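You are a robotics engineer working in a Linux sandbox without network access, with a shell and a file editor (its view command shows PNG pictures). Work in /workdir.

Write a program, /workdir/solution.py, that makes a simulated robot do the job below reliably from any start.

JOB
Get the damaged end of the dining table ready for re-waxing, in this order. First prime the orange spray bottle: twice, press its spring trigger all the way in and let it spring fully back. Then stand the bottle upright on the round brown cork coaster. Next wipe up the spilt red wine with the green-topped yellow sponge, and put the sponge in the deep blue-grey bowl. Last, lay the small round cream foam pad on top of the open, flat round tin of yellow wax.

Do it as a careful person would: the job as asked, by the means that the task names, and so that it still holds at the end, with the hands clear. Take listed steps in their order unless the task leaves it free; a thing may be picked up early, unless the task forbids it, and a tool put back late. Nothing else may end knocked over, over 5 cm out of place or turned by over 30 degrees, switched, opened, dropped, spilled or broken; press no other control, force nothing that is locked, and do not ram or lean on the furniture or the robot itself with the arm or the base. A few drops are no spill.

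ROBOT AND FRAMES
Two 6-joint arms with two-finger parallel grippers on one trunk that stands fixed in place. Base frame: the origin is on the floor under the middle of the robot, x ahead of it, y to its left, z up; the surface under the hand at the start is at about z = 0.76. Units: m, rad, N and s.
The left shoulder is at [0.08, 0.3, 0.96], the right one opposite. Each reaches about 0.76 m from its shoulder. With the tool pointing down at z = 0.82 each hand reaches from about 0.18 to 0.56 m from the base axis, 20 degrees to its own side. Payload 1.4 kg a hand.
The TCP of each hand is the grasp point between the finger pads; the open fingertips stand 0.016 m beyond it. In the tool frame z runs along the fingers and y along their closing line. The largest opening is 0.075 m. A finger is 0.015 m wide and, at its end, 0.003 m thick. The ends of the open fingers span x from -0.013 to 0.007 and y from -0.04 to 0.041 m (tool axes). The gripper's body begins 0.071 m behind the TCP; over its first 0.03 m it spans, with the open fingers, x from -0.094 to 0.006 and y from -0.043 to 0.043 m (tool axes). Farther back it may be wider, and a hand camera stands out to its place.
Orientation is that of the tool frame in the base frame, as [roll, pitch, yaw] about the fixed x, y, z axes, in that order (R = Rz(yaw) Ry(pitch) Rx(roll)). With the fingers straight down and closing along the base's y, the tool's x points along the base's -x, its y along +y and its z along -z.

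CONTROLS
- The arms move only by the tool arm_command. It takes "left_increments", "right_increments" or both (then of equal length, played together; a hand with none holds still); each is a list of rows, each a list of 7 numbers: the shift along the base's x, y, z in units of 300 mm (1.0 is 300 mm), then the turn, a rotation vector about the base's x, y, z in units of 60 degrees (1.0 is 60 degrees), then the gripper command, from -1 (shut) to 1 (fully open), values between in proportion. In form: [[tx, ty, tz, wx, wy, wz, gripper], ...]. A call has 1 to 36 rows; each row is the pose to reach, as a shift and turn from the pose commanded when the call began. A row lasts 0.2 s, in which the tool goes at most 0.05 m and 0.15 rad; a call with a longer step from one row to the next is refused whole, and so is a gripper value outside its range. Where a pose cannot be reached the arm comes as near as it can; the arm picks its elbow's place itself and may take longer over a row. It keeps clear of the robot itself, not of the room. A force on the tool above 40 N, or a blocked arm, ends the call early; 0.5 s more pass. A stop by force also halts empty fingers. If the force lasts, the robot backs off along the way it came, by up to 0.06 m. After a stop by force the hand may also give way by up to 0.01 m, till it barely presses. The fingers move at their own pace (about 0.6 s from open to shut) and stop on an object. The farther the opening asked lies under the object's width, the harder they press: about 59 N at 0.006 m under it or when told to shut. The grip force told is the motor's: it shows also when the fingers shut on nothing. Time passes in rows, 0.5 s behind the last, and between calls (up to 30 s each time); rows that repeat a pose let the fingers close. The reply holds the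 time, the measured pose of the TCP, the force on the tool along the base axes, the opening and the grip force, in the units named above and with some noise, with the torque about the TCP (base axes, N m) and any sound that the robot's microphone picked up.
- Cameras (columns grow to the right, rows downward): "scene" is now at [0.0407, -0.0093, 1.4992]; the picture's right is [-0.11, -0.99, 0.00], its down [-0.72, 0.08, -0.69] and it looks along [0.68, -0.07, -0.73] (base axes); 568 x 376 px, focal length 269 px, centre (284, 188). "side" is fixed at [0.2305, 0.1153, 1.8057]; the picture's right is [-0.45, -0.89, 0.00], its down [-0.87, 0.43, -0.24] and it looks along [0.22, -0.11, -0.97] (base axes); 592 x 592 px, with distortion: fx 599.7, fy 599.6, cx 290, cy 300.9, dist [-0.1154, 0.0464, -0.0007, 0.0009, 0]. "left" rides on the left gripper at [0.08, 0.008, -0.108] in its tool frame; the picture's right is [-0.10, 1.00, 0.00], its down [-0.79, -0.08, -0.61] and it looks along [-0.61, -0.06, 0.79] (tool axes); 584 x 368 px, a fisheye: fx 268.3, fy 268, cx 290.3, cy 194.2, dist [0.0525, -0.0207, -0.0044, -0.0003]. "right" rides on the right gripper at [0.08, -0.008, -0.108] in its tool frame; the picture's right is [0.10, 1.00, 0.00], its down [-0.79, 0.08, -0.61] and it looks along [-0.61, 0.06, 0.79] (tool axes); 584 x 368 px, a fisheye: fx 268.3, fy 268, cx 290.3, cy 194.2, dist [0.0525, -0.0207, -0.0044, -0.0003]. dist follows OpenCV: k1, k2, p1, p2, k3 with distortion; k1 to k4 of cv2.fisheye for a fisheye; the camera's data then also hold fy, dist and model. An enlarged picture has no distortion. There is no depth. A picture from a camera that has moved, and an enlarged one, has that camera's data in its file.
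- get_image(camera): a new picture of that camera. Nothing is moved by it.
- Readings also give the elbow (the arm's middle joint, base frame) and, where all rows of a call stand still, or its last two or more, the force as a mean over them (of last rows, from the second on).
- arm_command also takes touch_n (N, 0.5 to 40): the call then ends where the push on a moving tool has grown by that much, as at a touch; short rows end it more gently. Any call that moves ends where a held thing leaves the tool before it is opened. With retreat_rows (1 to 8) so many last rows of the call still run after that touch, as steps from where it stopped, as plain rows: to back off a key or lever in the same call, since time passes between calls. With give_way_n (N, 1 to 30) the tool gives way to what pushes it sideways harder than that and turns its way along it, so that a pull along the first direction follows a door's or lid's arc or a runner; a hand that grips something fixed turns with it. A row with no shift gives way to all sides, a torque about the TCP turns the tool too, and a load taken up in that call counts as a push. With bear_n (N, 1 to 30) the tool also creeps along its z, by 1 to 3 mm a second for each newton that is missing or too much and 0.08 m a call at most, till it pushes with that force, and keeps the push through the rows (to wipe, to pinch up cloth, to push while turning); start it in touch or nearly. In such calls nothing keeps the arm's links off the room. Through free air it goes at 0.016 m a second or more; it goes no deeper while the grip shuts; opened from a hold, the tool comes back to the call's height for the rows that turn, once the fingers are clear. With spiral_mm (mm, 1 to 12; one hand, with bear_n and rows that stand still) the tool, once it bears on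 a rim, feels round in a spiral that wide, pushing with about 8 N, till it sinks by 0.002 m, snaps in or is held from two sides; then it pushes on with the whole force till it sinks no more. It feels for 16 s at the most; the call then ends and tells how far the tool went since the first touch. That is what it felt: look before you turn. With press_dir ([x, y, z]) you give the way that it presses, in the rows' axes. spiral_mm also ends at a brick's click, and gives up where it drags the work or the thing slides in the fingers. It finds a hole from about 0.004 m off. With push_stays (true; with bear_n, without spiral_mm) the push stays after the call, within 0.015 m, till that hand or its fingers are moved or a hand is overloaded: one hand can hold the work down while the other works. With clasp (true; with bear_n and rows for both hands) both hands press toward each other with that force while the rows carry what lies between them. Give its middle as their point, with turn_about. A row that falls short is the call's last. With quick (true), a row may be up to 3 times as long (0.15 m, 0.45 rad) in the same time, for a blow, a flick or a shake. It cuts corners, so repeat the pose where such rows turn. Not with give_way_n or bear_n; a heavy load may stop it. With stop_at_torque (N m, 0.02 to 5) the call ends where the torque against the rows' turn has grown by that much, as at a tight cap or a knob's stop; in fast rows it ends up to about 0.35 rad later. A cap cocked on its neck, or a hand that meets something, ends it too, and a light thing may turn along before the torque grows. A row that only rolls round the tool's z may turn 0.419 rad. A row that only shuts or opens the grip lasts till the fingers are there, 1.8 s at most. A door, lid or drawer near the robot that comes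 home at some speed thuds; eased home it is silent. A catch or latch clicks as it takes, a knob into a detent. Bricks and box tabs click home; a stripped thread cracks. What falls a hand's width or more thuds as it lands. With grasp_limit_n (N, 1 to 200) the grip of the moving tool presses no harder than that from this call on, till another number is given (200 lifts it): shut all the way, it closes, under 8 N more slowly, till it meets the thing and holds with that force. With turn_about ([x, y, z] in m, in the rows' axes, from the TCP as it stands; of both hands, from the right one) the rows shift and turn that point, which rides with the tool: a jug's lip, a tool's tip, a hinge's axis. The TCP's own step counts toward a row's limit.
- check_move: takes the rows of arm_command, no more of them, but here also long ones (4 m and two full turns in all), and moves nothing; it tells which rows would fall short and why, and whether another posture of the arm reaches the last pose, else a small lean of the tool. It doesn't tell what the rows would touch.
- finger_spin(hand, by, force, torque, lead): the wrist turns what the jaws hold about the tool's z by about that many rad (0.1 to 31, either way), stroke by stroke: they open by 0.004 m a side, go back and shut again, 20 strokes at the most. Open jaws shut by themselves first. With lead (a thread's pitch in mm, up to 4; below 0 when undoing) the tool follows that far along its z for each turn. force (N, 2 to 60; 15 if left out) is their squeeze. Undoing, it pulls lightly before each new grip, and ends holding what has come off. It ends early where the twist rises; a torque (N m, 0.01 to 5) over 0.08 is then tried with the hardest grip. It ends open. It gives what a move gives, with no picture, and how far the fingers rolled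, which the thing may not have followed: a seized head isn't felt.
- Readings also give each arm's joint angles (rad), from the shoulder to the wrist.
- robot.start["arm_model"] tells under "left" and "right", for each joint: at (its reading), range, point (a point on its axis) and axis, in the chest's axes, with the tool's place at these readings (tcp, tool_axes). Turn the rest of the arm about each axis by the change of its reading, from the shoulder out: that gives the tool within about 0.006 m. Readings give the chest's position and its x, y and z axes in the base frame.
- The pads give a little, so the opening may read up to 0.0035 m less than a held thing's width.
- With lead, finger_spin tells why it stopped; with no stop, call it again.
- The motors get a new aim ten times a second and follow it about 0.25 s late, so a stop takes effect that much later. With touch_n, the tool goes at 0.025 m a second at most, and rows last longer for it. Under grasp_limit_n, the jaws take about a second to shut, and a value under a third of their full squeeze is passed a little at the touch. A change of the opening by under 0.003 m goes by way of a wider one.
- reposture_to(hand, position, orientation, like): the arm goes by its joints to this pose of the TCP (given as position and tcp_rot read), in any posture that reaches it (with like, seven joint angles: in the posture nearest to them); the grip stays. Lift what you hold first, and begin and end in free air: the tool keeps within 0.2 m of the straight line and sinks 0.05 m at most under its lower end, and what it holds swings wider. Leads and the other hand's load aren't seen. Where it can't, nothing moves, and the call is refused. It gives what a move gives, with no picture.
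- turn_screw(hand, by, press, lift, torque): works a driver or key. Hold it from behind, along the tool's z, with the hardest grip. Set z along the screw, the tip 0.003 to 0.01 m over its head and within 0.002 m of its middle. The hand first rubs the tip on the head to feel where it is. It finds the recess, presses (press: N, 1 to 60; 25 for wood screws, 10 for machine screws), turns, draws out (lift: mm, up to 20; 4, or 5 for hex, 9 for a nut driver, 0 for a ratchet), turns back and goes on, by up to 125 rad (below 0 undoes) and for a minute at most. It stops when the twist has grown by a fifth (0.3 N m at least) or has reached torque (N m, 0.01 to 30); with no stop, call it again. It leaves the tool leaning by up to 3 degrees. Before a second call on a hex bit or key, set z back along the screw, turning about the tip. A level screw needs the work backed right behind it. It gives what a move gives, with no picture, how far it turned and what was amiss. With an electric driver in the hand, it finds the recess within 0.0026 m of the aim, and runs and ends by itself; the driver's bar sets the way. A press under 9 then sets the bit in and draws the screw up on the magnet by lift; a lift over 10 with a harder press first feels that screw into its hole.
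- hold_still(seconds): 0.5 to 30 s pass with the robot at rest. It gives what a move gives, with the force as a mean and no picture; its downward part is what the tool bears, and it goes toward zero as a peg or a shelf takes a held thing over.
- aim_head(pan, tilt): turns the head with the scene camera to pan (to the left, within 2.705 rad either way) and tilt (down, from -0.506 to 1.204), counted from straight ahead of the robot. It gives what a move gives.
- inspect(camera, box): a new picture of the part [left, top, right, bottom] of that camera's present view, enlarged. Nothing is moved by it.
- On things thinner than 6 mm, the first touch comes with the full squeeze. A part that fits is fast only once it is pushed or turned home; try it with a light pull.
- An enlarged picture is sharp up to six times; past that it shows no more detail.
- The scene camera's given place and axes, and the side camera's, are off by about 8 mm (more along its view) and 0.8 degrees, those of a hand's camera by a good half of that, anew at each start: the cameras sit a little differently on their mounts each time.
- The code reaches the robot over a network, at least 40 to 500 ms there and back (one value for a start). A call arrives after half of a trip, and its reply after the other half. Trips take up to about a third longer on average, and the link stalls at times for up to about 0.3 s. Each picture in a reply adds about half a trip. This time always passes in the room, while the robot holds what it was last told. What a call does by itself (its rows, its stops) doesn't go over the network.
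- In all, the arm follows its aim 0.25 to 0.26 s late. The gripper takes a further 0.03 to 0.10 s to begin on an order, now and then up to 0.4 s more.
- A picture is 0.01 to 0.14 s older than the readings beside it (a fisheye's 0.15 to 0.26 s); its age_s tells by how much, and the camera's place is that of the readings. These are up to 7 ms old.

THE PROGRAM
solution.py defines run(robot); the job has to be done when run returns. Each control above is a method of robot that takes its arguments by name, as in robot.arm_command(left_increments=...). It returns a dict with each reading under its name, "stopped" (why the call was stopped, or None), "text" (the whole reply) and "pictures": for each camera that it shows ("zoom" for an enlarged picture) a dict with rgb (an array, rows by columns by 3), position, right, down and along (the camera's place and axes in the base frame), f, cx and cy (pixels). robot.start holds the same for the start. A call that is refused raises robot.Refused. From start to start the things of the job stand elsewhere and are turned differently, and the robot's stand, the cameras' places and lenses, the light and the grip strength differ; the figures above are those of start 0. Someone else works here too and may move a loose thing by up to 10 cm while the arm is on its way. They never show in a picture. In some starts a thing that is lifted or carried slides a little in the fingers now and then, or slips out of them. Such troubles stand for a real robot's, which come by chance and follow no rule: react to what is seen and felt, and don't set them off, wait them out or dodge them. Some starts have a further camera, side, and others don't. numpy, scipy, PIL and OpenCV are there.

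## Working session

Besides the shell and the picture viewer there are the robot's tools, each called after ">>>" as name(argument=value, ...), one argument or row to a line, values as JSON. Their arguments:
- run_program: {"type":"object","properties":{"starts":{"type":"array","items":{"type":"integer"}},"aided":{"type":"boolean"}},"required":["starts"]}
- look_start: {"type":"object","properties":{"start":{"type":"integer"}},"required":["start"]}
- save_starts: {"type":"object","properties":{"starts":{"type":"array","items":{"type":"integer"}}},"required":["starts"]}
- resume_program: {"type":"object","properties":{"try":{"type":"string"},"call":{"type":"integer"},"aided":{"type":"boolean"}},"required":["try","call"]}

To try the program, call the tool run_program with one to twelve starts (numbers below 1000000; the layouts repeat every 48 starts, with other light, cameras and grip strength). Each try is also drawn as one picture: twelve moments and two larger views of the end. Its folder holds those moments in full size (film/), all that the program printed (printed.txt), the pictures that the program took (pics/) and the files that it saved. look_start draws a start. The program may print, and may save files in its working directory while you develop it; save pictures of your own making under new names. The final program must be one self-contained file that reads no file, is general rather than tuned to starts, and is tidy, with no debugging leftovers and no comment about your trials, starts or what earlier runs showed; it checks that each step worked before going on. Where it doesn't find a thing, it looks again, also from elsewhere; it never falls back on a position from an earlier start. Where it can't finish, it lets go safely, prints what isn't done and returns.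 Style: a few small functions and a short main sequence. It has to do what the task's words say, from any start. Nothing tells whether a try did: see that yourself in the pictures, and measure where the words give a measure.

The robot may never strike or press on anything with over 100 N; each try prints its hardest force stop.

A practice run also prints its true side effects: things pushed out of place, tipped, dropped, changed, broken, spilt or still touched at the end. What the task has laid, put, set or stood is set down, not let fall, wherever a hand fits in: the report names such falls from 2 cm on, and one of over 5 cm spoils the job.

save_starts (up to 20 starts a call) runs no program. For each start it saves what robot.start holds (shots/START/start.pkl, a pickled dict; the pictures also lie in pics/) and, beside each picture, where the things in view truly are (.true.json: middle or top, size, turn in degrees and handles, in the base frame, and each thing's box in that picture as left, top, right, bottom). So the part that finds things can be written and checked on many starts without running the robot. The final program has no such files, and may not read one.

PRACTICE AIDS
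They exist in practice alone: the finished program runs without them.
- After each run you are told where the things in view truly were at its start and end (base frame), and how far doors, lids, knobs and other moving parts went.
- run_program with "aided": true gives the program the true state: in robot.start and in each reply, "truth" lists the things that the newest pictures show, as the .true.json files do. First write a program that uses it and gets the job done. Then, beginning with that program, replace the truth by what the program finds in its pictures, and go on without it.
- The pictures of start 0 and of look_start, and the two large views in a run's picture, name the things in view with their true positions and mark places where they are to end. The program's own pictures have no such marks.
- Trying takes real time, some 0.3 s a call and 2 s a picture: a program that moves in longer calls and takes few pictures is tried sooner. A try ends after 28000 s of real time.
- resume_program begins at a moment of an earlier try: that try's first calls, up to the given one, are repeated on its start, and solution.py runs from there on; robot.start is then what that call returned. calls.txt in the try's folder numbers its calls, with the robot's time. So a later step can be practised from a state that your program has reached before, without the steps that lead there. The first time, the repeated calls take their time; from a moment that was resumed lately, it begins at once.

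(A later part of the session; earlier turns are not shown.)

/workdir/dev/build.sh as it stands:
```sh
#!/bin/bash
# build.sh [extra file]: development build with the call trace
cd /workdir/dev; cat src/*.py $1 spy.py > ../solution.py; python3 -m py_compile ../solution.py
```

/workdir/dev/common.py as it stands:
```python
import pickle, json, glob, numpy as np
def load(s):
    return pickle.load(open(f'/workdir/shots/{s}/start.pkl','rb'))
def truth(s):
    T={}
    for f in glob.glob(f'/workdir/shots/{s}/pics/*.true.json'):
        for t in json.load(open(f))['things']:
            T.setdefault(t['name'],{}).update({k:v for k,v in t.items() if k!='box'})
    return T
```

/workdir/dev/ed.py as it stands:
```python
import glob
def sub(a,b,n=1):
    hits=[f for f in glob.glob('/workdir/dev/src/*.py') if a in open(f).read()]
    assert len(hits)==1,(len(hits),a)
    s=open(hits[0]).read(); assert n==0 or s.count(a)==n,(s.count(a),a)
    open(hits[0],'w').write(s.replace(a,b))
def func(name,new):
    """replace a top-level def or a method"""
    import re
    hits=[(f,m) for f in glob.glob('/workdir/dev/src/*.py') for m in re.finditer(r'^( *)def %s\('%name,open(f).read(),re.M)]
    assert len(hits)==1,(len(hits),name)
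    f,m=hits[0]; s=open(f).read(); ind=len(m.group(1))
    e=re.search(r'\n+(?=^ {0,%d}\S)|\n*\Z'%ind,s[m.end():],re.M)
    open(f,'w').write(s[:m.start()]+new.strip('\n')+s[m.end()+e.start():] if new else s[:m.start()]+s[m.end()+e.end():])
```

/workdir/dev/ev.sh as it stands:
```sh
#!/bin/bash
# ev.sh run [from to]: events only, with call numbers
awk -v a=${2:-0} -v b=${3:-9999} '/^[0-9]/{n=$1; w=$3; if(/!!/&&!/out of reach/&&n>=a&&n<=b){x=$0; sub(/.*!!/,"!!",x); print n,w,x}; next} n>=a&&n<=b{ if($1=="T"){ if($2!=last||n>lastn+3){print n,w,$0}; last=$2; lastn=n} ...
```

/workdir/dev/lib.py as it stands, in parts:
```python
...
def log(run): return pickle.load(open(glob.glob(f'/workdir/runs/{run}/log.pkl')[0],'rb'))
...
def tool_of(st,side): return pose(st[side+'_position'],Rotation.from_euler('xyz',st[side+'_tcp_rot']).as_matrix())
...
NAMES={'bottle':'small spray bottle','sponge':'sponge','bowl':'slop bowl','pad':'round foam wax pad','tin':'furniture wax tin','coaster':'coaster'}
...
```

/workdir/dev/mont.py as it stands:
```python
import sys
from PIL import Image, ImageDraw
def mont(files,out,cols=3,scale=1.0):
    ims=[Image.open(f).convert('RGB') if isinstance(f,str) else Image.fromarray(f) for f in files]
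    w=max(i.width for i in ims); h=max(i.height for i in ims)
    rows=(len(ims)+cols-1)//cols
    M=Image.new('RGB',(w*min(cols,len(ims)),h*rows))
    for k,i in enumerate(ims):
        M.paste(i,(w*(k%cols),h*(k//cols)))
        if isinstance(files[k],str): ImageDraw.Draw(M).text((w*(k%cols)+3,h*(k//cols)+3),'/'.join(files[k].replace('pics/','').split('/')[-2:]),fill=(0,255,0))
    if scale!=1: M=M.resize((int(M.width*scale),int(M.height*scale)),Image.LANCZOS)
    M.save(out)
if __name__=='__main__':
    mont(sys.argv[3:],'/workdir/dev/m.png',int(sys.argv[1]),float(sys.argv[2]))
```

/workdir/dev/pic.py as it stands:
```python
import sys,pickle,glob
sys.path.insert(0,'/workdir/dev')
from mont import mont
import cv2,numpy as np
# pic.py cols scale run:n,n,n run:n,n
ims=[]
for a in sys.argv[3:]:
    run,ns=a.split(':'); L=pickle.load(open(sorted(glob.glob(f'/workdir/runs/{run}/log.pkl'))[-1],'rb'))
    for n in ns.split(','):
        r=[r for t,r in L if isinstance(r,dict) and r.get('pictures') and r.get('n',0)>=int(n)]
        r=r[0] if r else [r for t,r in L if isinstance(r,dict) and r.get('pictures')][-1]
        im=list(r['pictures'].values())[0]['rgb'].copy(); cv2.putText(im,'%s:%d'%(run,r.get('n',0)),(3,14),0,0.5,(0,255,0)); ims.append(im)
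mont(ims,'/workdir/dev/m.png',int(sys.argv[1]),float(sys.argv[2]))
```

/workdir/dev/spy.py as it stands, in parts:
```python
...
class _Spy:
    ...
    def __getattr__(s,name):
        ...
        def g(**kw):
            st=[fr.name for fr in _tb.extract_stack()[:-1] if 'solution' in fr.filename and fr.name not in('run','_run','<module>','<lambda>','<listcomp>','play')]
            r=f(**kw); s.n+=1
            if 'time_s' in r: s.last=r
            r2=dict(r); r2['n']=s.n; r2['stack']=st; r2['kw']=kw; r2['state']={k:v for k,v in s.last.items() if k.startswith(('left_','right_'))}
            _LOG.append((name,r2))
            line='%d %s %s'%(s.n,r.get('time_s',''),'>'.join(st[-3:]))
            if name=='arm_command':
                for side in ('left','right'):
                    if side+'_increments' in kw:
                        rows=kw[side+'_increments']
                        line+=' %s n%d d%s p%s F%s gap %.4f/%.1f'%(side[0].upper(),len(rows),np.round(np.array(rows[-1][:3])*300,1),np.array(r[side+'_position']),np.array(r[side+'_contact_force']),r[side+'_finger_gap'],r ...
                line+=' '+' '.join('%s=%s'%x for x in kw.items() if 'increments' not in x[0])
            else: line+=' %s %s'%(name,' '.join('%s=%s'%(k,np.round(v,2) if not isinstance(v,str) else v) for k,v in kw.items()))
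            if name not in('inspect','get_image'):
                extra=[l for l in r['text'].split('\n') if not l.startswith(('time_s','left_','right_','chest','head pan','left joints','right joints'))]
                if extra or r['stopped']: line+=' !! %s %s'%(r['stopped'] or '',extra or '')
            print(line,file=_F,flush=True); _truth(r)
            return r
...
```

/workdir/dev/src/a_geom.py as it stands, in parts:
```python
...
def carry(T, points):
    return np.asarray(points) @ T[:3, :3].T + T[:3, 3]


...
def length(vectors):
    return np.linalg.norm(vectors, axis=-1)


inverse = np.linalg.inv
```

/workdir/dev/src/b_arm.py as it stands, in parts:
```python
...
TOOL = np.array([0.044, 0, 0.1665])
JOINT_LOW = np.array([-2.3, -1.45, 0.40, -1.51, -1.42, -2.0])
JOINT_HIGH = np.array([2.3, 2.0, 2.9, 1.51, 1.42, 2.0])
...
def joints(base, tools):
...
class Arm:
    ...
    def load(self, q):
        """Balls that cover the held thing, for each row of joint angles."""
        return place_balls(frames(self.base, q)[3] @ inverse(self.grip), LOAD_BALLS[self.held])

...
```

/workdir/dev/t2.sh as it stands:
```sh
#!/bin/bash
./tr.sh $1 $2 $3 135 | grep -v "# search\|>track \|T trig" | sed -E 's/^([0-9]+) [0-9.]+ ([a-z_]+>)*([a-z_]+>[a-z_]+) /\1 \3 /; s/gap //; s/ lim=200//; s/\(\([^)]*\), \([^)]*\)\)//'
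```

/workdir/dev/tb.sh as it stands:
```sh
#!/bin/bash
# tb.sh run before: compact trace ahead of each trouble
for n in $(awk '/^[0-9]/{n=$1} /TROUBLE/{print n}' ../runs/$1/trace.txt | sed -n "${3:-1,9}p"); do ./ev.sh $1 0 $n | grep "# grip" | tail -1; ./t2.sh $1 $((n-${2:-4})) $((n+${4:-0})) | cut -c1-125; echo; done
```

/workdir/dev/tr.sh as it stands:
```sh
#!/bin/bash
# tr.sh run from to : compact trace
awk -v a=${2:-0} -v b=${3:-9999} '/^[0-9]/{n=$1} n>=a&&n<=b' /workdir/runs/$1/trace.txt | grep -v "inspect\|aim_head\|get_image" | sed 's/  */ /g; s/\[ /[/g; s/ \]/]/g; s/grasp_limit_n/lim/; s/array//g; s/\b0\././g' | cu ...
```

>>> run_program(
  starts=[145,146,148,161,162,163,164,165],
  aided=true,
)

```text
start 145: the program ran to its end; ended at 366 s after 215 calls; force stops 0; side effects: none; picture: runs/019_start145/film.png
truly, at the start (base frame, m): small spray bottle trigger middle [0.368, -0.003, 0.94], turned to -0.0 degrees (shut 0.0, open 20.0); small spray bottle middle [0.394, -0.018, 0.872], turned -30.0 degrees; coaster top [0.586, 0.108, 0.766], turned -110.0 degrees; sponge middle [0.623, -0.035, 0.776]; slop bowl middle [0.655, -0.277, 0.803], turned -37.0 degrees; round foam wax pad middle [0.688, 0.028, 0.772]; furniture wax tin middle [0.752, 0.141, 0.771], turned -143.0 degrees; water jug middle [0.672, 0.332, 0.865], turned 65.0 degrees; coaster middle [0.586, 0.108, 0.763], turned -110.0 degrees
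truly, at the end (base frame, m): small spray bottle trigger middle [0.545, 0.111, 0.946], turned to -0.0 degrees (shut 0.0, open 20.0); small spray bottle middle [0.576, 0.11, 0.878], turned -2.0 degrees; coaster top [0.586, 0.108, 0.766], turned -110.0 degrees; sponge middle [0.65, -0.276, 0.796]; slop bowl middle [0.65, -0.278, 0.803], turned -31.0 degrees; round foam wax pad middle [0.755, 0.138, 0.792]; furniture wax tin middle [0.752, 0.141, 0.771], turned -143.0 degrees
truly, parts that move: small spray bottle trigger turns from 0 (shut) to 20 (open) degrees: -0 at the start, -0 to 20 on the way, -0 at the end; remote off button slides from 0 (shut) to 2 (open) mm: -0 at the start, -0 to -0 on the way, -0 at the end
The job is done.

start 146: the program ran to its end; ended at 490 s after 234 calls; force stops 0; side effects: none; picture: runs/019_start146/film.png
truly, at the start (base frame, m): small spray bottle trigger middle [0.411, 0.255, 0.94], turned to -0.0 degrees (shut 0.0, open 20.0); small spray bottle middle [0.4, 0.226, 0.872], turned -111.0 degrees; coaster top [0.61, 0.32, 0.766], turned 20.0 degrees; sponge middle [0.434, -0.006, 0.776]; slop bowl middle [0.416, -0.178, 0.803], turned 82.0 degrees; round foam wax pad middle [0.616, -0.054, 0.772]; furniture wax tin middle [0.564, 0.146, 0.771], turned 61.0 degrees; wax tin lid middle [0.43, -0.37, 0.764], turned 180.0 degrees; coaster middle [0.61, 0.32, 0.763], turned 20.0 degrees; butter dish lid middle [0.615, -0.35, 0.796], turned -90.0 degrees; pepper mill middle [0.595, -0.17, 0.85], turned -180.0 degrees; butter dish middle [0.615, -0.35, 0.768], turned -90.0 degrees; salt shaker middle [0.655, -0.19, 0.804], turned -180.0 degrees; water jug middle [0.81, 0.31, 0.865], turned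 20.0 degrees; remote off button middle [0.75, -0.308, 0.77], slid to -0.0 (shut 0.0, open 0.002); remote dim button middle [0.75, -0.331, 0.77], slid to -0.0 (shut 0.0, open 0.002)
truly, at the end (base frame, m): small spray bottle middle [0.61, 0.329, 0.878], turned -169.0 degrees; coaster top [0.61, 0.32, 0.766], turned 20.0 degrees; sponge middle [0.416, -0.179, 0.796]; slop bowl middle [0.416, -0.178, 0.803], turned 82.0 degrees; round foam wax pad middle [0.56, 0.145, 0.792]; furniture wax tin middle [0.562, 0.145, 0.771], turned 60.0 degrees
truly, parts that move: small spray bottle trigger turns from 0 (shut) to 20 (open) degrees: -0 at the start, -0 to 20 on the way, -0 at the end; remote off button slides from 0 (shut) to 2 (open) mm: -0 at the start, -0 to -0 on the way, -0 at the end; remote dim button slides from 0 (shut) to 2 (open) mm: -0 at the start, -0 to -0 on the way, -0 at the end; remote on button slides from 0 (shut) to 2 (open) mm: -0 at the start, -0 to -0 on the way, -0 at the end
The job is done.

start 148: the program ran to its end; ended at 470 s after 243 calls; force stops 0; side effects: none; picture: runs/019_start148/film.png
truly, at the start (base frame, m): small spray bottle trigger middle [0.369, 0.281, 0.94], turned to -0.0 degrees (shut 0.0, open 20.0); small spray bottle middle [0.366, 0.25, 0.872], turned -96.0 degrees; coaster top [0.541, 0.256, 0.766], turned 55.0 degrees; sponge middle [0.313, -0.017, 0.776]; slop bowl middle [0.354, -0.19, 0.803], turned -154.0 degrees; round foam wax pad middle [0.571, -0.071, 0.772]; furniture wax tin middle [0.527, 0.093, 0.771], turned -128.0 degrees; wax tin lid middle [0.38, -0.37, 0.764], turned 180.0 degrees; coaster middle [0.541, 0.256, 0.763], turned 55.0 degrees; butter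 dish lid middle [0.565, -0.35, 0.796], turned -90.0 degrees; pepper mill middle [0.545, -0.17, 0.85], turned -180.0 degrees; butter dish middle [0.565, -0.35, 0.768], turned -90.0 degrees; salt shaker middle [0.605, -0.19, 0.804], turned -180.0 degrees; remote off button middle [0.7, -0.308, 0.77], slid to -0.0 (shut 0.0, open 0.002); remote dim button middle [0.7, -0.331, 0.77], slid to -0.0 (shut 0.0, open 0.002); candle remote middle [0.7, -0.33, 0.764], turned -180.0 degrees
truly, at the end (base frame, m): small spray bottle middle [0.542, 0.261, 0.878], turned -151.0 degrees; coaster top [0.541, 0.256, 0.766], turned 55.0 degrees; sponge middle [0.357, -0.19, 0.796]; slop bowl middle [0.354, -0.19, 0.803], turned -154.0 degrees; round foam wax pad middle [0.527, 0.094, 0.792]; furniture wax tin middle [0.526, 0.093, 0.771], turned -128.0 degrees
truly, parts that move: small spray bottle trigger turns from 0 (shut) to 20 (open) degrees: -0 at the start, -0 to 20 on the way, -0 at the end; remote off button slides from 0 (shut) to 2 (open) mm: -0 at the start, -0 to -0 on the way, -0 at the end; remote dim button slides from 0 (shut) to 2 (open) mm: -0 at the start, -0 to -0 on the way, -0 at the end; remote on button slides from 0 (shut) to 2 (open) mm: -0 at the start, -0 to -0 on the way, -0 at the end
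The job is done.

start 161: the program ran to its end; ended at 343 s after 212 calls; force stops 0; side effects: none; picture: runs/019_start161/film.png
truly, at the start (base frame, m): small spray bottle trigger middle [0.554, 0.216, 0.94], turned to -0.0 degrees (shut 0.0, open 20.0); small spray bottle middle [0.527, 0.231, 0.872], turned 152.0 degrees; coaster top [0.668, 0.236, 0.766], turned -67.0 degrees; sponge middle [0.524, -0.067, 0.776]; slop bowl middle [0.515, -0.228, 0.803], turned 180.0 degrees; round foam wax pad middle [0.664, -0.056, 0.772]; furniture wax tin middle [0.701, 0.078, 0.771], turned 82.0 degrees; wax tin lid middle [0.48, -0.42, 0.764], turned 180.0 degrees; pepper mill middle [0.645, -0.22, 0.85], turned -180.0 degrees; butter dish lid middle [0.665, -0.4, 0.796], turned -90.0 degrees; butter dish middle [0.665, -0.4, 0.768], turned -90.0 degrees; salt shaker middle [0.705, -0.24, 0.804], turned -180.0 degrees; coaster middle [0.668, 0.236, 0.763], turned -67.0 degrees; candle remote middle [0.8, -0.38, 0.764], turned -180.0 degrees; soup spoon middle [0.79, -0.14, 0.769], turned -88.0 degrees
truly, at the end (base frame, m): small spray bottle trigger middle [0.701, 0.216, 0.946], turned to -0.0 degrees (shut 0.0, open 20.0); small spray bottle middle [0.674, 0.231, 0.878], turned 151.0 degrees; coaster top [0.668, 0.236, 0.766], turned -67.0 degrees; sponge middle [0.517, -0.228, 0.796]; slop bowl middle [0.515, -0.228, 0.803], turned 180.0 degrees; round foam wax pad middle [0.702, 0.071, 0.792]; furniture wax tin middle [0.694, 0.078, 0.771], turned 74.0 degrees
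truly, parts that move: small spray bottle trigger turns from 0 (shut) to 20 (open) degrees: -0 at the start, -0 to 20 on the way, -0 at the end
The job is done.

start 162: the program ran to its end; ended at 320 s after 199 calls; force stops 0; side effects: none; picture: runs/019_start162/film.png
truly, at the start (base frame, m): small spray bottle trigger middle [0.486, 0.21, 0.94], turned to -0.0 degrees (shut 0.0, open 20.0); small spray bottle middle [0.465, 0.233, 0.872], turned 133.0 degrees; coaster top [0.597, 0.196, 0.766], turned 63.0 degrees; sponge middle [0.465, -0.101, 0.776]; slop bowl middle [0.373, -0.244, 0.803], turned -11.0 degrees; round foam wax pad middle [0.599, 0.07, 0.772]; furniture wax tin middle [0.722, 0.028, 0.771], turned -69.0 degrees; wax tin lid middle [0.43, -0.42, 0.764], turned 180.0 degrees; pepper mill middle [0.595, -0.22, 0.85], turned -180.0 degrees; butter dish lid middle [0.615, -0.4, 0.796], turned -90.0 degrees; butter dish middle [0.615, -0.4, 0.768], turned -90.0 degrees; salt shaker middle [0.655, -0.24, 0.804], turned -180.0 degrees; coaster middle [0.597, 0.196, 0.763], turned 63.0 degrees; remote off button middle [0.75, -0.358, 0.77], slid to -0.0 (shut 0.0, open 0.002); remote dim button middle [0.75, -0.381, 0.77], slid to -0.0 (shut 0.0, open 0.002); candle remote middle [0.75, -0.38, 0.764], turned -180.0 degrees
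truly, at the end (base frame, m): small spray bottle trigger middle [0.62, 0.169, 0.946], turned to -0.0 degrees (shut 0.0, open 20.0); small spray bottle middle [0.599, 0.191, 0.878], turned 135.0 degrees; coaster top [0.597, 0.196, 0.766], turned 63.0 degrees; sponge middle [0.376, -0.243, 0.796]; slop bowl middle [0.373, -0.244, 0.803], turned -11.0 degrees; round foam wax pad middle [0.723, 0.029, 0.792]; furniture wax tin middle [0.722, 0.028, 0.771], turned -69.0 degrees
truly, parts that move: small spray bottle trigger turns from 0 (shut) to 20 (open) degrees: -0 at the start, -0 to 20 on the way, -0 at the end; remote off button slides from 0 (shut) to 2 (open) mm: -0 at the start, -0 to -0 on the way, -0 at the end; remote dim button slides from 0 (shut) to 2 (open) mm: -0 at the start, -0 to -0 on the way, -0 at the end; remote on button slides from 0 (shut) to 2 (open) mm: -0 at the start, -0 to -0 on the way, -0 at the end
The job is done.

start 163: the program ran to its end; ended at 526 s after 309 calls; force stops 0; side effects: none; picture: runs/019_start163/film.png
truly, at the start (base frame, m): small spray bottle trigger middle [0.417, 0.304, 0.94], turned to -0.0 degrees (shut 0.0, open 20.0); small spray bottle middle [0.428, 0.275, 0.872], turned -69.0 degrees; coaster top [0.671, 0.337, 0.766], turned -17.0 degrees; sponge middle [0.401, -0.026, 0.776]; slop bowl middle [0.497, -0.188, 0.803], turned 16.0 degrees; round foam wax pad middle [0.63, -0.034, 0.772]; furniture wax tin middle [0.746, 0.112, 0.771], turned -116.0 degrees; wax tin lid middle [0.48, -0.37, 0.764], turned 180.0 degrees; coaster middle [0.671, 0.337, 0.763], turned -17.0 degrees; pepper mill middle [0.645, -0.17, 0.85], turned -180.0 degrees; butter dish lid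 middle [0.665, -0.35, 0.796], turned -90.0 degrees; butter dish middle [0.665, -0.35, 0.768], turned -90.0 degrees; salt shaker middle [0.705, -0.19, 0.804], turned -180.0 degrees; water jug middle [0.86, 0.31, 0.865], turned 20.0 degrees; remote off button middle [0.8, -0.308, 0.77], slid to -0.0 (shut 0.0, open 0.002); remote dim button middle [0.8, -0.331, 0.77], slid to -0.0 (shut 0.0, open 0.002)
truly, at the end (base frame, m): small spray bottle trigger middle [0.628, 0.318, 0.946], turned to -0.0 degrees (shut 0.0, open 20.0); small spray bottle middle [0.658, 0.326, 0.878], turned 14.0 degrees; coaster top [0.671, 0.337, 0.766], turned -17.0 degrees; sponge middle [0.501, -0.186, 0.797]; slop bowl middle [0.497, -0.188, 0.803], turned 16.0 degrees; round foam wax pad middle [0.74, 0.117, 0.792]; furniture wax tin middle [0.746, 0.112, 0.771], turned -116.0 degrees
truly, parts that move: small spray bottle trigger turns from 0 (shut) to 20 (open) degrees: -0 at the start, -0 to 20 on the way, -0 at the end; remote off button slides from 0 (shut) to 2 (open) mm: -0 at the start, -0 to -0 on the way, -0 at the end; remote dim button slides from 0 (shut) to 2 (open) mm: -0 at the start, -0 to -0 on the way, -0 at the end; remote on button slides from 0 (shut) to 2 (open) mm: -0 at the start, -0 to -0 on the way, -0 at the end
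Trying to stand the bottle on the coaster: the bottle did not come to rest in the middle of the coaster
Trying to lay the pad on the tin: stopped in row 36 (left hand): the arm was blocked; the commanded pose is now the measured one
The job is done.

start 164: the program ran to its end; ended at 331 s after 198 calls; force stops 0; side effects: none; picture: runs/019_start164/film.png
truly, at the start (base frame, m): small spray bottle trigger middle [0.364, 0.22, 0.94], turned to -0.0 degrees (shut 0.0, open 20.0); small spray bottle middle [0.394, 0.211, 0.872], turned -16.0 degrees; coaster top [0.622, 0.279, 0.766], turned 147.0 degrees; sponge middle [0.472, -0.06, 0.776]; slop bowl middle [0.493, -0.229, 0.803], turned -172.0 degrees; round foam wax pad middle [0.667, -0.085, 0.772]; furniture wax tin middle [0.679, 0.042, 0.771], turned -45.0 degrees; wax tin lid middle [0.48, -0.42, 0.764], turned 180.0 degrees; coaster middle [0.622, 0.279, 0.763], turned 147.0 degrees; pepper mill middle [0.645, -0.22, 0.85], turned -180.0 degrees; butter dish lid middle [0.665, -0.4, 0.796], turned -90.0 degrees; butter dish middle [0.665, -0.4, 0.768], turned -90.0 degrees; salt shaker middle [0.705, -0.24, 0.804], turned -180.0 degrees; candle remote middle [0.8, -0.38, 0.764], turned -180.0 degrees; soup spoon middle [0.79, -0.14, 0.769], turned -88.0 degrees
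truly, at the end (base frame, m): small spray bottle trigger middle [0.581, 0.289, 0.946], turned to -0.0 degrees (shut 0.0, open 20.0); small spray bottle middle [0.611, 0.282, 0.878], turned -14.0 degrees; coaster top [0.622, 0.279, 0.766], turned 147.0 degrees; sponge middle [0.495, -0.228, 0.796]; slop bowl middle [0.493, -0.229, 0.803], turned -172.0 degrees; round foam wax pad middle [0.671, 0.04, 0.792]; furniture wax tin middle [0.679, 0.042, 0.771], turned -45.0 degrees
truly, parts that move: small spray bottle trigger turns from 0 (shut) to 20 (open) degrees: -0 at the start, -0 to 20 on the way, -0 at the end
The job is done.

start 165: the program ran to its end; ended at 314 s after 188 calls; force stops 2, the hardest at 40 N; side effects: none; picture: runs/019_start165/film.png
truly, at the start (base frame, m): small spray bottle trigger middle [0.402, 0.25, 0.94], turned to -0.0 degrees (shut 0.0, open 20.0); small spray bottle middle [0.422, 0.227, 0.872], turned -48.0 degrees; coaster top [0.594, 0.25, 0.766], turned -145.0 degrees; sponge middle [0.352, -0.035, 0.776]; slop bowl middle [0.364, -0.217, 0.803], turned -175.0 degrees; round foam wax pad middle [0.603, 0.042, 0.772]; furniture wax tin middle [0.722, 0.093, 0.771], turned 171.0 degrees; wax tin lid middle [0.43, -0.37, 0.764], turned 180.0 degrees; coaster middle [0.594, 0.25, 0.763], turned -145.0 degrees; butter dish lid middle [0.615, -0.35, 0.796], turned -90.0 degrees; pepper mill middle [0.595, -0.17, 0.85], turned -180.0 degrees; butter dish middle [0.615, -0.35, 0.768], turned -90.0 degrees; salt shaker middle [0.655, -0.19, 0.804], turned -180.0 degrees; water jug middle [0.81, 0.31, 0.865], turned 20.0 degrees; remote off button middle [0.75, -0.308, 0.77], slid to -0.0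 (shut 0.0, open 0.002); remote dim button middle [0.75, -0.331, 0.77], slid to -0.0 (shut 0.0, open 0.002)
truly, at the end (base frame, m): small spray bottle trigger middle [0.553, 0.264, 0.946], turned to -0.0 degrees (shut 0.0, open 20.0); small spray bottle middle [0.576, 0.243, 0.878], turned -42.0 degrees; coaster top [0.594, 0.25, 0.766], turned -145.0 degrees; sponge middle [0.363, -0.218, 0.796]; slop bowl middle [0.364, -0.217, 0.803], turned -175.0 degrees; round foam wax pad middle [0.72, 0.097, 0.792]; furniture wax tin middle [0.722, 0.093, 0.771], turned 171.0 degrees
truly, parts that move: small spray bottle trigger turns from 0 (shut) to 20 (open) degrees: -0 at the start, -0 to 20 on the way, -0 at the end; remote off button slides from 0 (shut) to 2 (open) mm: -0 at the start, -0 to -0 on the way, -0 at the end; remote dim button slides from 0 (shut) to 2 (open) mm: -0 at the start, -0 to -0 on the way, -0 at the end; remote on button slides from 0 (shut) to 2 (open) mm: -0 at the start, -0 to -0 on the way, -0 at the end
Trying to lay the pad on the tin: stopped in row 1 (left hand): the force on the tool passed its limit at 40 N (the readings are from after the stop); the commanded pose is now the measured one
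The job is done.
```

```bash
cd /workdir/dev; cat > ln.sh <<'EOF'
#!/bin/bash
cd /workdir/runs; for d in 0*_start*; do ln -sfn $d ${d/start/}; done
EOF
chmod +x ln.sh; ./ln.sh; ./tb.sh 019_163 9 2 3; ./tb.sh 019_165 10 1 8; ./ev.sh 019_163 | grep -i "bot\|coa" | tail -32
```

```text
207 # grip pad left 436 [[-.514 1.18 .99 .12 .086 .075]]
234 settle>line L n1 d[-. -.1 -3.7] p[.746 .12 .794] F[3. -1.6 -.1] .0474/3.1 
 T pad [.71, .126, .807] .821
235 settle>line L n1 d[-. . -.8] p[.746 .121 .794] F[3.1 .1 -.7] .0474/3.0 
236 settle>line L n1 d[-.1 -.4 -.7] p[.746 .12 .793] F[-8.5 2.1 -.1] .0474/2.9 
 T pad [.706, .127, .8] .814
237 settle>line L n1 d[. .2 .4] p[.747 .12 .795] F[-7.2 1.9 1.5] .0474/2.7 
 T pad [.711, .126, .808] .822
238 settle>line L n1 d[. .3 -.9] p[.746 .12 .791] F[2.3 -1.1 .4] .0474/2.2 
 T pad [.716, .124, .812] .826
 T pad [.712, .125, .805] .82
240 set_down>line L n3 d[-. . -7.] p[.746 .12 .79] F[-9.7 1.7 2.6] .0474/3.7 
 T pad [.711, .126, .803] .818
241 withdraw>jaws L n2 d[. -. .] p[.746 .12 .786] F[-7.8 1.4 2.2] .0750/.0
 T pad [.714, .125, .794] .805
242 withdraw>line L n6 d[-1.2 -.1 46.3] p[.743 .12 .818] F[7.9 -2.5 -3.1] .0750/.1 
 # travel 28 5.948 .0 -.002
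243 withdraw>travel L n36 d[-245.7 127.8 579.7] p[.51 .244 1.385] F[-3.1 -.4 -6.3] .0750/.1 !! stopped in row 36 (le
 # TROUBLE stopped in row 36 (left hand): the arm was blocked; the commanded pose is now the measured one
244 withdraw>jaws L n2 d[. . .] p[.509 .245 1.389] F[-2.2 .7 -6.7] .0750/.1 !! ['stops so far: 1']
245 withdraw>line L n7 d[-1. .5 48.7] p[.502 .246 1.451] F[-3. 1.2 -5.5] .0750/.1 !! ['stops so far: 1']
 # travel 0 1.885 -.05 .065
246 withdraw>travel L n24 d[-198.6 55.1 -31.4] p[.306 .302 1.419] F[.9 -2.6 2.1] .0750/.1 !! ['stops so far: 1']

151 # grip pad left 11 [[-.538 1.038 1.212 .216 -.437 -.487]]
161 pick_up>jaws L n2 d[. -. -.] p[.599 .026 .79] F[2.6 -2.5 1.4] .0488/3.4 lim=5
 T pad [.606, .037, .772] .784
162 pick_up>jaws L n2 d[. -. .] p[.599 .026 .79] F[1.4 -2.5 1.4] .0488/3.4 lim=5
164 pick_up>line L n4 d[3. -3.5 24.3] p[.594 .028 .794] F[-1.6 .4 -2.5] .0488/2.7 
 T pad [.601, .04, .774] .787
165 settle>line L n3 d[4.9 -1.8 13.7] p[.599 .027 .808] F[-.5 .4 -3.2] .0455/3.8 
 T pad [.606, .037, .786] .8
 # bring .598 [[-.32 1.289 .716 .235 -.087 -.085]] [.002 -.014 .01]
 # travel 50 3.9 -.002 .026
166 bring>travel L n16 d[107.2 70.9 5.] p[.711 .094 .838] F[-7. 2. 1.9] .0455/3.8 
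 T pad [.715, .099, .814] .83
 # track tin [.006 .007 .004] [. -3. .] .78 .804
169 settle>line L n1 d[7.5 -5.8 .8] p[.722 .089 .841] F[-12.7 4.6 1.3] .0455/3.6 
 T pad [.711, .1, .797] .811
170 settle>line L n3 d[-3.4 -.4 -14.9] p[.739 .084 .872] F[-35.1 12.3 6.8] .0455/4.0 
 T pad [.711, .101, .793] .806
171 settle>line L n7 d[-23.5 6.3 -37.6] p[.732 .086 .837] F[6.3 -2.2 -1.2] .0455/3.7 !! stopped in row 1 (left hand)
 T pad [.719, .099, .795] .81
 # TROUBLE stopped in row 1 (left hand): the force on the tool passed its limit at 40 N (the readings are from after the stop
 # bring 1.607 [[-.43 .916 1.486 -.026 -.192 -.195]] [.002 -.014 .01]
 # travel 50 4.764 -.002 .035
172 bring>travel L n19 d[-140.2 -4.5 -39.6] p[.723 .091 .842] F[.1 -1.1 -1.3] .0455/3.6 !! stopped in row 4 (left hand
 T pad [.715, .1, .811] .826
173 withdraw>jaws L n2 d[. . -.] p[.724 .091 .84] F[10.9 -4.3 -1.4] .0750/.0 !! ['stops so far: 2, the hardest
 T pad [.72, .097, .792] .804
174 withdraw>line L n6 d[-3.7 1. 42.3] p[.717 .094 .886] F[-35.4 11.1 -5.1] .0750/.1 !! ['stops so far: 2, the hardest
 # travel 7 3.863 -.02 .035
175 withdraw>travel L n36 d[-350. 198.6 514.9] p[.363 .292 1.389] F[1. -.7 .5] .0750/.0 !! ['stops so far: 2, the hard
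176 withdraw>travel L n9 d[-58.4 9.1 3.8] p[.305 .302 1.393] F[.3 -1.3 2.4] .0750/.0 !! ['stops so far: 2, the hardest

40 # grip bottle right 11 [[1.181 1.158 1.116 -.704 .804 .09]]
45 # track bottle [-.004 .001 .004] [4. 2. 3.] .479 .604
53 # track bottle [-.001 . .001] [. . .] .478 .576
54 close_in>settle>line T bot [.434, .277, .873] -68.0 3
57 prime_bottle>press>jaws !! ['heard: click']
57 prime_bottle>press>jaws T bot [.427, .277, .872] -66.0 0
60 prime_bottle>press>jaws T bot [.428, .274, .872] -65.0 0
61 prime_bottle>press>jaws !! ['heard: click']
61 prime_bottle>press>jaws T bot [.427, .277, .873] -65.0 1
64 prime_bottle>press>jaws T bot [.427, .276, .872] -64.0 0
77 # at home bottle .247
80 # grip bottle left 92 [[.239 .138 1.928 .725 1.009 1.163]]
85 # track bottle [.002 -.004 -.013] [. 3. -1.] .676 .598
89 # track bottle [.004 -.004 -.001] [-. 3. .] .476 .652
91 put_home>pick_up>jaws T bot [.424, .275, .873] -64.0 1
111 # at home bottle .027
111 # TROUBLE the bottle did not come to rest in the middle of the coaster
117 # at home bottle .028
120 # grip bottle left 86 [[-.039 .766 .992 .54 -.257 -.222]]
124 # track bottle [-.001 .004 -.018] [4. 4. -1.] .818 .643
131 # track bottle [.003 -.003 .] [4. 3. -1.] .624 .708
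136 put_home>pick_up>jaws T bot [.657, .312, .879] 15.0 3
155 # at home bottle .008
309 # at home bottle .009
```

```bash
cd /workdir/dev; ./t2.sh 019_163 222 233;  ./ev.sh 019_163 247 | tail -22;  python3 pic.py 3 0.7 019_163:229,239 019_165:168; cat > jq.py <<'EOF'
from lib import *
L=log(sys.argv[1]); a,b=map(int,sys.argv[2:4])
for t,r in L:
    if t=='arm_command' and a<=r['n']<=b:
        s='left' if 'left_increments' in r['kw'] else 'right'
        base=np.array([0.06,0.3 if s=='left' else -0.3,0.96])
        print(r['n'],joints(base,tool_of(r,s))[0].round(2),np.array(r[s+'_joint angles']).round(2),r[s+'_moment'])
EOF
python3 jq.py 019_165 166 174; python3 jq.py 019_163 228 244
```

```text
222 pick_up>line L n5 d[4.6 -.9 28.5] p[.634 -.024 .765] F[-2.9 2.3 -1.7] .0474/2.8 
 T pad [.629, -.03, .774] .787
223 settle>line L n3 d[2.7 -2.7 14.9] p[.637 -.027 .782] F[7.2 -3.4 -3.8] .0474/3.5 
 T pad [.633, -.032, .789] .803
 # bring .729 [[-.251 1.353 .633 .184 .094 .079]] [.012 .004 -.02]
 # travel 50 4.077 -.002 .02
224 bring>travel L n21 d[95.4 144.1 31.7] p[.736 .113 .839] F[-13.6 3.9 2.] .0474/3.4 
 T pad [.726, .112, .852] .866
 T pad [.726, .112, .848] .862
 # track tin [.005 . -.] [4. 4. -.] .981 1.0
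227 settle>line L n4 d[8. 7.5 -29.8] p[.738 .122 .784] F[11.2 -3.5 -4.9] .0474/3.4 
 T pad [.744, .116, .842] .857
228 settle>line L n3 d[6.4 -1. 18.1] p[.743 .122 .795] F[7. -2.1 -3.9] .0474/2.7 
 T pad [.749, .116, .881] .898
229 settle>line L n1 d[-.6 -.4 8.4] p[.75 .119 .823] F[5.5 -1.9 -3.] .0474/2.9 
 T pad [.737, .119, .876] .893
230 settle>line L n1 d[.5 -.2 -11.8] p[.754 .119 .827] F[2.2 -1. 2.7] .0474/2.6 
 T pad [.723, .123, .844] .859
231 settle>line L n1 d[-9.4 2. -12.5] p[.74 .121 .799] F[-6.6 1.2 1.5] .0474/2.9 
 T pad [.705, .127, .811] .824
232 settle>line L n1 d[-.1 .3 4.2] p[.739 .123 .8] F[-8. 1.3 .7] .0474/3.5 
 T pad [.703, .127, .811] .825
233 settle>line L n3 d[6.2 -2.1 -6.8] p[.745 .121 .798] F[-.2 -.5 1.5] .0474/2.9 
 T pad [.71, .126, .81] .825
284 hover_home>settle>line !! ['stops so far: 1']
285 hover_home>settle>line !! ['stops so far: 1']
286 set_down>settle>line !! ['stops so far: 1']
286 set_down>settle>line T pad [.739, .117, .818] .831
287 set_down>settle>line !! ['stops so far: 1']
288 set_down>settle>line !! ['stops so far: 1']
289 set_down>settle>line !! ['stops so far: 1']
290 set_down>settle>line !! ['stops so far: 1']
291 set_down>settle>line !! ['stops so far: 1']
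293 put_home>set_down>line !! ['stops so far: 1']
293 put_home>set_down>line T pad [.739, .117, .806] .818
294 set_down>withdraw>jaws !! ['stops so far: 1']
295 set_down>withdraw>line !! ['stops so far: 1']
296 set_down>withdraw>travel !! ['stops so far: 1']
297 set_down>withdraw>travel !! ['stops so far: 1']
298 find><genexpr>>look_toward !! ['stops so far: 1']
301 find><genexpr>>look_toward !! ['stops so far: 1']
303 # at home pad .009
304 find><genexpr>>look_toward !! ['stops so far: 1']
307 find><genexpr>>look_toward !! ['stops so far: 1']
309 # at home bottle .009
309 # cpu 59.612
166 [-0.32  1.23  0.69  0.31 -0.09 -0.09] [0.32 1.24 0.   0.68 0.31 1.66 0.09] [-0.02, 0.07, 0.04]
167 [-0.32  1.23  0.69  0.31 -0.09 -0.09] [0.32 1.24 0.   0.68 0.31 1.66 0.09] [0.03, 0.05, 0.06]
169 [-0.33  1.35  0.45  0.42 -0.09 -0.09] [0.32 1.36 0.   0.44 0.42 1.66 0.09] [-0.06, -0.13, 0.07]
170 [-0.33  1.34  0.42  0.35 -0.1  -0.08] [0.32 1.34 0.   0.41 0.36 1.66 0.08] [0.22, 0.2, 0.01]
171 [-0.33  1.37  0.46  0.33 -0.1  -0.08] [0.33 1.38 0.   0.45 0.34 1.67 0.08] [0.05, 0.05, 0.01]
172 [-0.32  1.34  0.46  0.41 -0.1  -0.08] [0.32 1.35 0.   0.46 0.41 1.67 0.08] [0.02, 0.09, 0.01]
173 [-0.32  1.34  0.48  0.39 -0.1  -0.07] [0.32 1.35 0.   0.47 0.39 1.67 0.08] [0.03, 0.07, -0.01]
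174 [-0.32  1.25  0.47  0.49 -0.1  -0.07] [0.32 1.26 0.   0.46 0.5  1.67 0.08] [-0.02, -0.11, 0.01]
228 [-0.24  1.49  0.37  0.33  0.11  0.09] [ 0.24  1.5   0.    0.34  0.35  1.47 -0.09] [0.0, 0.11, 0.02]
229 [-0.24  1.47  0.32  0.35  0.11  0.09] [ 0.24  1.47  0.    0.33  0.34  1.47 -0.09] [0.03, 0.08, 0.01]
230 [-0.24  1.47  0.32  0.32  0.11  0.09] [ 0.24  1.48  0.    0.32  0.32  1.47 -0.09] [0.06, 0.11, 0.03]
231 [-0.24  1.47  0.39  0.34  0.1   0.09] [ 0.24  1.48  0.    0.36  0.36  1.47 -0.09] [-0.06, 0.02, 0.0]
232 [-0.24  1.46  0.4   0.35  0.11  0.09] [ 0.24  1.46  0.    0.39  0.35  1.46 -0.09] [-0.05, -0.06, -0.03]
233 [-0.24  1.49  0.38  0.31  0.11  0.09] [ 0.24  1.49  0.    0.37  0.31  1.46 -0.09] [0.02, 0.07, 0.03]
234 [-0.24  1.5   0.36  0.31  0.11  0.09] [ 0.24  1.51  0.    0.35  0.32  1.46 -0.09] [0.02, 0.08, 0.02]
235 [-0.24  1.51  0.33  0.32  0.11  0.09] [ 0.24  1.51  0.    0.34  0.32  1.46 -0.09] [0.07, 0.13, 0.02]
236 [-0.24  1.48  0.41  0.27  0.1   0.09] [ 0.24  1.48  0.    0.4   0.28  1.46 -0.09] [-0.04, -0.09, 0.02]
237 [-0.24  1.48  0.41  0.27  0.11  0.09] [ 0.24  1.48  0.    0.4   0.28  1.46 -0.09] [-0.04, -0.06, 0.01]
238 [-0.24  1.52  0.34  0.31  0.11  0.09] [ 0.24  1.52  0.    0.33  0.32  1.46 -0.09] [0.04, 0.09, 0.02]
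240 [-0.24  1.49  0.42  0.26  0.11  0.09] [ 0.24  1.49  0.    0.41  0.26  1.46 -0.09] [-0.01, -0.06, 0.0]
241 [-0.24  1.49  0.43  0.25  0.11  0.09] [ 0.24  1.49  0.    0.42  0.25  1.46 -0.09] [0.02, -0.02, -0.01]
242 [-0.24  1.44  0.38  0.36  0.11  0.09] [ 0.24  1.45  0.    0.37  0.36  1.46 -0.09] [0.02, 0.06, -0.01]
243 [-0.11 -0.08  1.32  0.05  0.05  0.04] [ 0.11 -0.08  0.    1.32  0.04  1.52 -0.04] [0.01, -0.04, 0.0]
244 [-0.11 -0.08  1.31  0.05  0.05  0.04] [ 0.11 -0.08  0.    1.31  0.04  1.52 -0.04] [0.02, 0.01, 0.02]
```

View /workdir/dev/m.png

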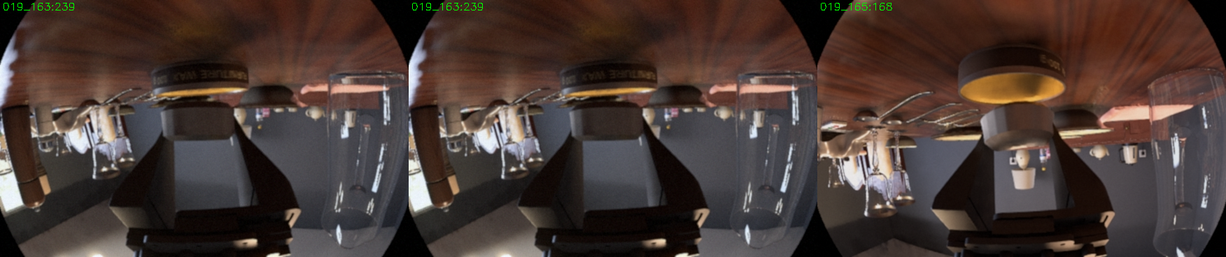

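```bash
cd /workdir/dev; cat > elb.py <<'EOF'
from lib import *
rows=[]
for f in sorted(glob.glob('/workdir/runs/01[3679]_start*/log.pkl')):
    L=pickle.load(open(f,'rb')); ref=None
    for t,r in L:
        if t!='arm_command': continue
        s='left' if 'left_increments' in r['kw'] else 'right'
        q2=r[s+'_joint angles'][3]; F=length(r[s+'_contact_force'])
        p=[x['centre'] for x in r.get('truth',[]) if x['name']==NAMES['pad']]
        d=np.nan
        if p and 0.03<r[s+'_finger_gap']<0.066 and length(np.array(p[0])-r[s+'_position'])<0.1 and 'prime_bottle' not in r['stack'] and 'wipe_spill' not in r['stack']:
            loc=carry(inverse(tool_of(r,s)),p[0])
            if 'pick_up' in r['stack']: ref=loc
            elif ref is not None: d=length(loc-ref)
        rows.append((q2,F,d))
rows=np.array(rows)
for a in np.arange(0.3,1.2,0.05):
    m=(rows[:,0]>=a)&(rows[:,0]<a+0.05); d=rows[m,2]; d=d[np.isfinite(d)]
    if m.any(): print('%.2f n=%d Fmed %.0f Fmax %.0f'%(a,m.sum(),np.median(rows[m,1]),rows[m,1].max()),np.sort((d*1000).round().astype(int))[-8:])
EOF
python3 elb.py
```

```text
0.30 n=29 Fmed 3 Fmax 10 [26 31 31 35 35 47 79]
0.35 n=69 Fmed 5 Fmax 12 [ 8  8 18 29 34 34 34 35]
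0.40 n=102 Fmed 6 Fmax 38 [18 23 33 34 35 39 52 74]
0.45 n=54 Fmed 6 Fmax 37 [ 4  5  5  5  5  6 11 23]
0.50 n=35 Fmed 6 Fmax 15 [3 4 4 4 4 7 7 8]
0.55 n=57 Fmed 6 Fmax 17 [4 4 4 4 4 7 7 8]
0.60 n=66 Fmed 8 Fmax 18 [ 3  4  5  8  8  9  9 10]
0.65 n=86 Fmed 8 Fmax 17 [3 5 7 7 7 8 9 9]
0.70 n=124 Fmed 5 Fmax 17 [ 5  5  5  5  5  6  7 19]
0.75 n=101 Fmed 7 Fmax 20 [1 2 2 5 5 5 5]
0.80 n=98 Fmed 6 Fmax 21 [5 5 5 5 5 6 6 6]
0.85 n=144 Fmed 6 Fmax 17 [2 2 2 3 4]
0.90 n=148 Fmed 6 Fmax 17 [3 3 3 3 4 4 5 5]
0.95 n=96 Fmed 6 Fmax 15 [4]
1.00 n=97 Fmed 5 Fmax 16 [3 4 4 4]
1.05 n=123 Fmed 5 Fmax 19 [2 2 3 3]
1.10 n=79 Fmed 5 Fmax 17 [4 4 4 4 4]
1.15 n=118 Fmed 4 Fmax 17 [3 3 4 4 6 7 7 7]
```

```bash
cd /workdir/dev; cat plan_test.py | head -30; cat feas.py | head -40
```

```text
exec(open('lib.py').read())
from common import load,truth
class R: pass
def make(s):
    r=R(); r.start=load(s); T=truth(s); sc=Scene(r)
    for a in sc.arms: a.q=REST; a.tool=a.aim=frames(a.base,REST)[3][0]
    cl=[]
    for N,t in T.items():
        if 'top' in t: t.setdefault('centre',t['top'])
        if N in NAMES.values():
            n=[k for k in NAMES if NAMES[k]==N][0]; P=true_pose(t)
            if n=='sponge':
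                c=np.array(t['corners'])[:,:2]; e=max([c[1]-c[0],c[2]-c[1]],key=length); P=P@turn('z',np.arctan2(e[1],e[0]))
            sc.places[n]=P
        elif 'size' in t and 'foot_top_z' in t and t['foot_top_z'][1]>0.775:
            cl.append(carry(shift(*t['centre'][:2])@turn('z',np.radians(t['yaw'])),rings((t['foot_top_z'][1]*1e3,t['size'][0]*500,t['size'][1]*500))))
    sc.clutter=np.vstack(cl); return sc
_make=make
def make(s):
    sc=_make(s); sc.table=np.float32([[[0.1,-1]],[[1.2,-1]],[[1.2,1]],[[0.1,1]]]); P=sc.places
    sc.spill=(P['sponge'][:3,3]*0.6+P['bottle'][:3,3]*0.4)[None]; return sc
exec(open('plan_test.py').read())
import time
def plan(scene,name,grips,goals):
    costs = lambda places, *work: np.array([grip_costs(scene, arm, name, places, *work) for arm in scene.arms])
    place=scene.places[name]; direct = costs(place[None], grips, goals)[:, 0]
    out='%s%.1f'%('LR'[direct.min(1).argmin()],direct.min())
    if direct.min()>DETOUR:
        places = free_places(scene, scene.arms[0], name)
        first=costs(place[None], GRIPS[name], ())
        moving = (first + costs(places, (GRIPS[name][1], None, 0), ())).min((0, 2))
        move, spin = between(place, places)
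        second=costs(places, grips, goals).min((0, 2))
        total = moving + second + 2 * length(move) + 0.2 * length(spin) * (name != "pad")
        k=total.argmin()
        out+='[%.1f=%.1f+%.1f]'%(total.min(),moving[k],second[k])
        if total.min()+DETOUR<direct.min(): scene.places[name]=places[k]; out+='*'
    return out.ljust(22)
for s in map(int,sys.argv[1:]):
    sc=make(s); t=time.time(); P=sc.places
    sc.spill=(P['sponge'][:3,3]*0.6+P['bottle'][:3,3]*0.4)[None]
    o=[plan(sc,'bottle',PINCHES,())]
    o.append(plan(sc,'bottle',GRIPS['bottle'],[resting(P['coaster'][:3,3]+[0,0,.006])])); P['bottle']=pose(P['coaster'][:3,3])@pose(axes=P['bottle'][:3,:3])
    o.append(plan(sc,'sponge',GRIPS['sponge'],[resting(sc.spill[0]),resting(P['bowl'][:3,3]+[0,0,.018])])); del P['sponge']
    o.append(plan(sc,'pad',GRIPS['pad'],[resting(P['tin'][:3,3]+[0,0,.021],slack=True)]))
    print(s,*o,'%.0fs'%(time.time()-t),flush=True)
```

```bash
cd /workdir/dev; python3 - <<'EOF'
from ed import *
sub("JOINT_LOW = np.array([-2.3, -1.45, 0.40,","JOINT_LOW = np.array([-2.3, -1.45, 0.58,")
EOF
export OMP_NUM_THREADS=1 OPENBLAS_NUM_THREADS=1; (python3 feas.py $(seq 0 23) > f0.txt &  python3 feas.py $(seq 24 47) > f1.txt; wait); cat f0.txt f1.txt | sed 's/  */ /g; s/ [0-9]*s$//'
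```

```text
0 L1.3 L1.0 R1.4 R14.1[5.6=4.5+0.8]*
1 R1.0 L0.0 R10.2[6.3=3.4+2.7]* L10.8[14.7=11.4+3.2]
2 Linf[0.6=0.2+0.0]* L0.0 L2.2 L0.6
3 Linf[0.6=0.4+0.0]* L0.9 R4.0[2.6=0.2+2.3] L3.2[5.0=1.8+3.1]
4 Linf[0.6=0.2+0.2]* L0.0 R1.0 R0.7
5 R0.1 L0.2 R2.9[1.9=0.7+1.1] R10.7[16.7=15.3+1.1]
6 L0.0 L0.0 R0.9 L10.8[11.3=0.6+10.8]
7 R0.4 L0.2 R2.1 R2.7[4.4=2.4+1.8]
8 L0.0 L0.0 R1.0 R0.6
9 R0.0 L0.0 R1.0 R1.2
10 L0.1 L0.0 R4.6[3.9=0.0+3.8] L2.8[1.8=0.6+1.0]
11 R0.0 L0.0 R2.1 L1.2
12 R0.1 L0.1 R1.2 R1.1
13 Linf[0.2=0.1+0.0]* L0.0 R5.3[3.1=1.9+1.1] L2.0
14 R0.0 L0.8 R2.4 R3.1[4.5=3.4+0.9]
15 L0.1 L0.0 R0.9 R0.4
16 R0.2 L0.0 R1.1 L0.4
17 R0.0 L0.1 R2.0 L3.7[1.8=0.6+1.1]
18 R0.0 L0.0 R1.5 L3.1[3.6=0.4+3.1]
19 R0.3 L0.1 R1.1 L2.7[3.2=0.6+2.7]
20 R0.2 L0.0 R1.3 R2.2
21 R0.2 L0.0 R1.1 L1.4
22 R0.1 L0.6 R2.1 L0.6
23 L0.5 L0.1 R1.0 R1.2
24 Linf[0.6=0.1+0.0]* L0.0 R4.6[3.2=2.0+1.1] L1.3
25 Linf[0.6=0.3+0.0]* L0.0 R1.1 L5.3[6.0=1.7+4.0]
26 R1.3 L1.1 R1.1 R2.8[4.1=3.4+0.4]
27 R0.2 L0.0 R0.9 L1.2
28 L0.9 L0.8 R3.1[2.9=0.2+2.4] L0.6
29 Linf[0.4=0.1+0.1]* L0.0 R1.1 R2.8[3.5=2.9+0.4]
30 L1.9 L0.0 R1.4 L17.0[22.3=21.6+0.2]
31 R0.2 L0.0 R1.1 L0.8
32 L0.1 L0.0 R3.0[2.2=0.8+1.1] L13.3[9.8=0.6+9.1]*
33 R0.5 L0.1 R0.9 R0.7
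34 L0.3 L0.3 L1.0 L0.5
35 R0.1 L0.0 R4.2[2.7=0.4+2.1] Linf[15.6=6.7+8.7]*
36 R0.4 L0.0 R1.2 R0.4
37 R0.5 L0.0 R1.1 R5.6[1.2=0.5+0.6]*
38 R3.3[0.1=0.0+0.1]* L0.0 R1.1 R1.1
39 L0.0 L0.0 R0.9 R0.6
40 Linf[0.4=0.1+0.0]* R0.0 R2.4 R0.0
41 Linf[0.8=0.2+0.4]* L0.0 L1.1 L0.0
42 R0.0 L0.0 R1.0 L1.2
43 R3.7[0.4=0.2+0.0]* L0.0 R1.1 L2.1
44 Linf[0.5=0.1+0.1]* L0.0 R1.1 L9.4[7.2=0.9+6.1]
45 Linf[0.4=0.1+0.0]* L0.0 R2.2 R3.9[6.3=5.5+0.4]
46 R0.1 L0.0 R1.0 R0.4
47 L1.1 L0.4 R2.8[2.4=0.3+1.9] L3.5[1.2=0.4+0.7]
```

```bash
cd /workdir/dev; sed -i "s/'left joints','right joints'))/'left joints','right joints','stops so far'))/" spy.py; ./build.sh
```

```text
(no output)
```

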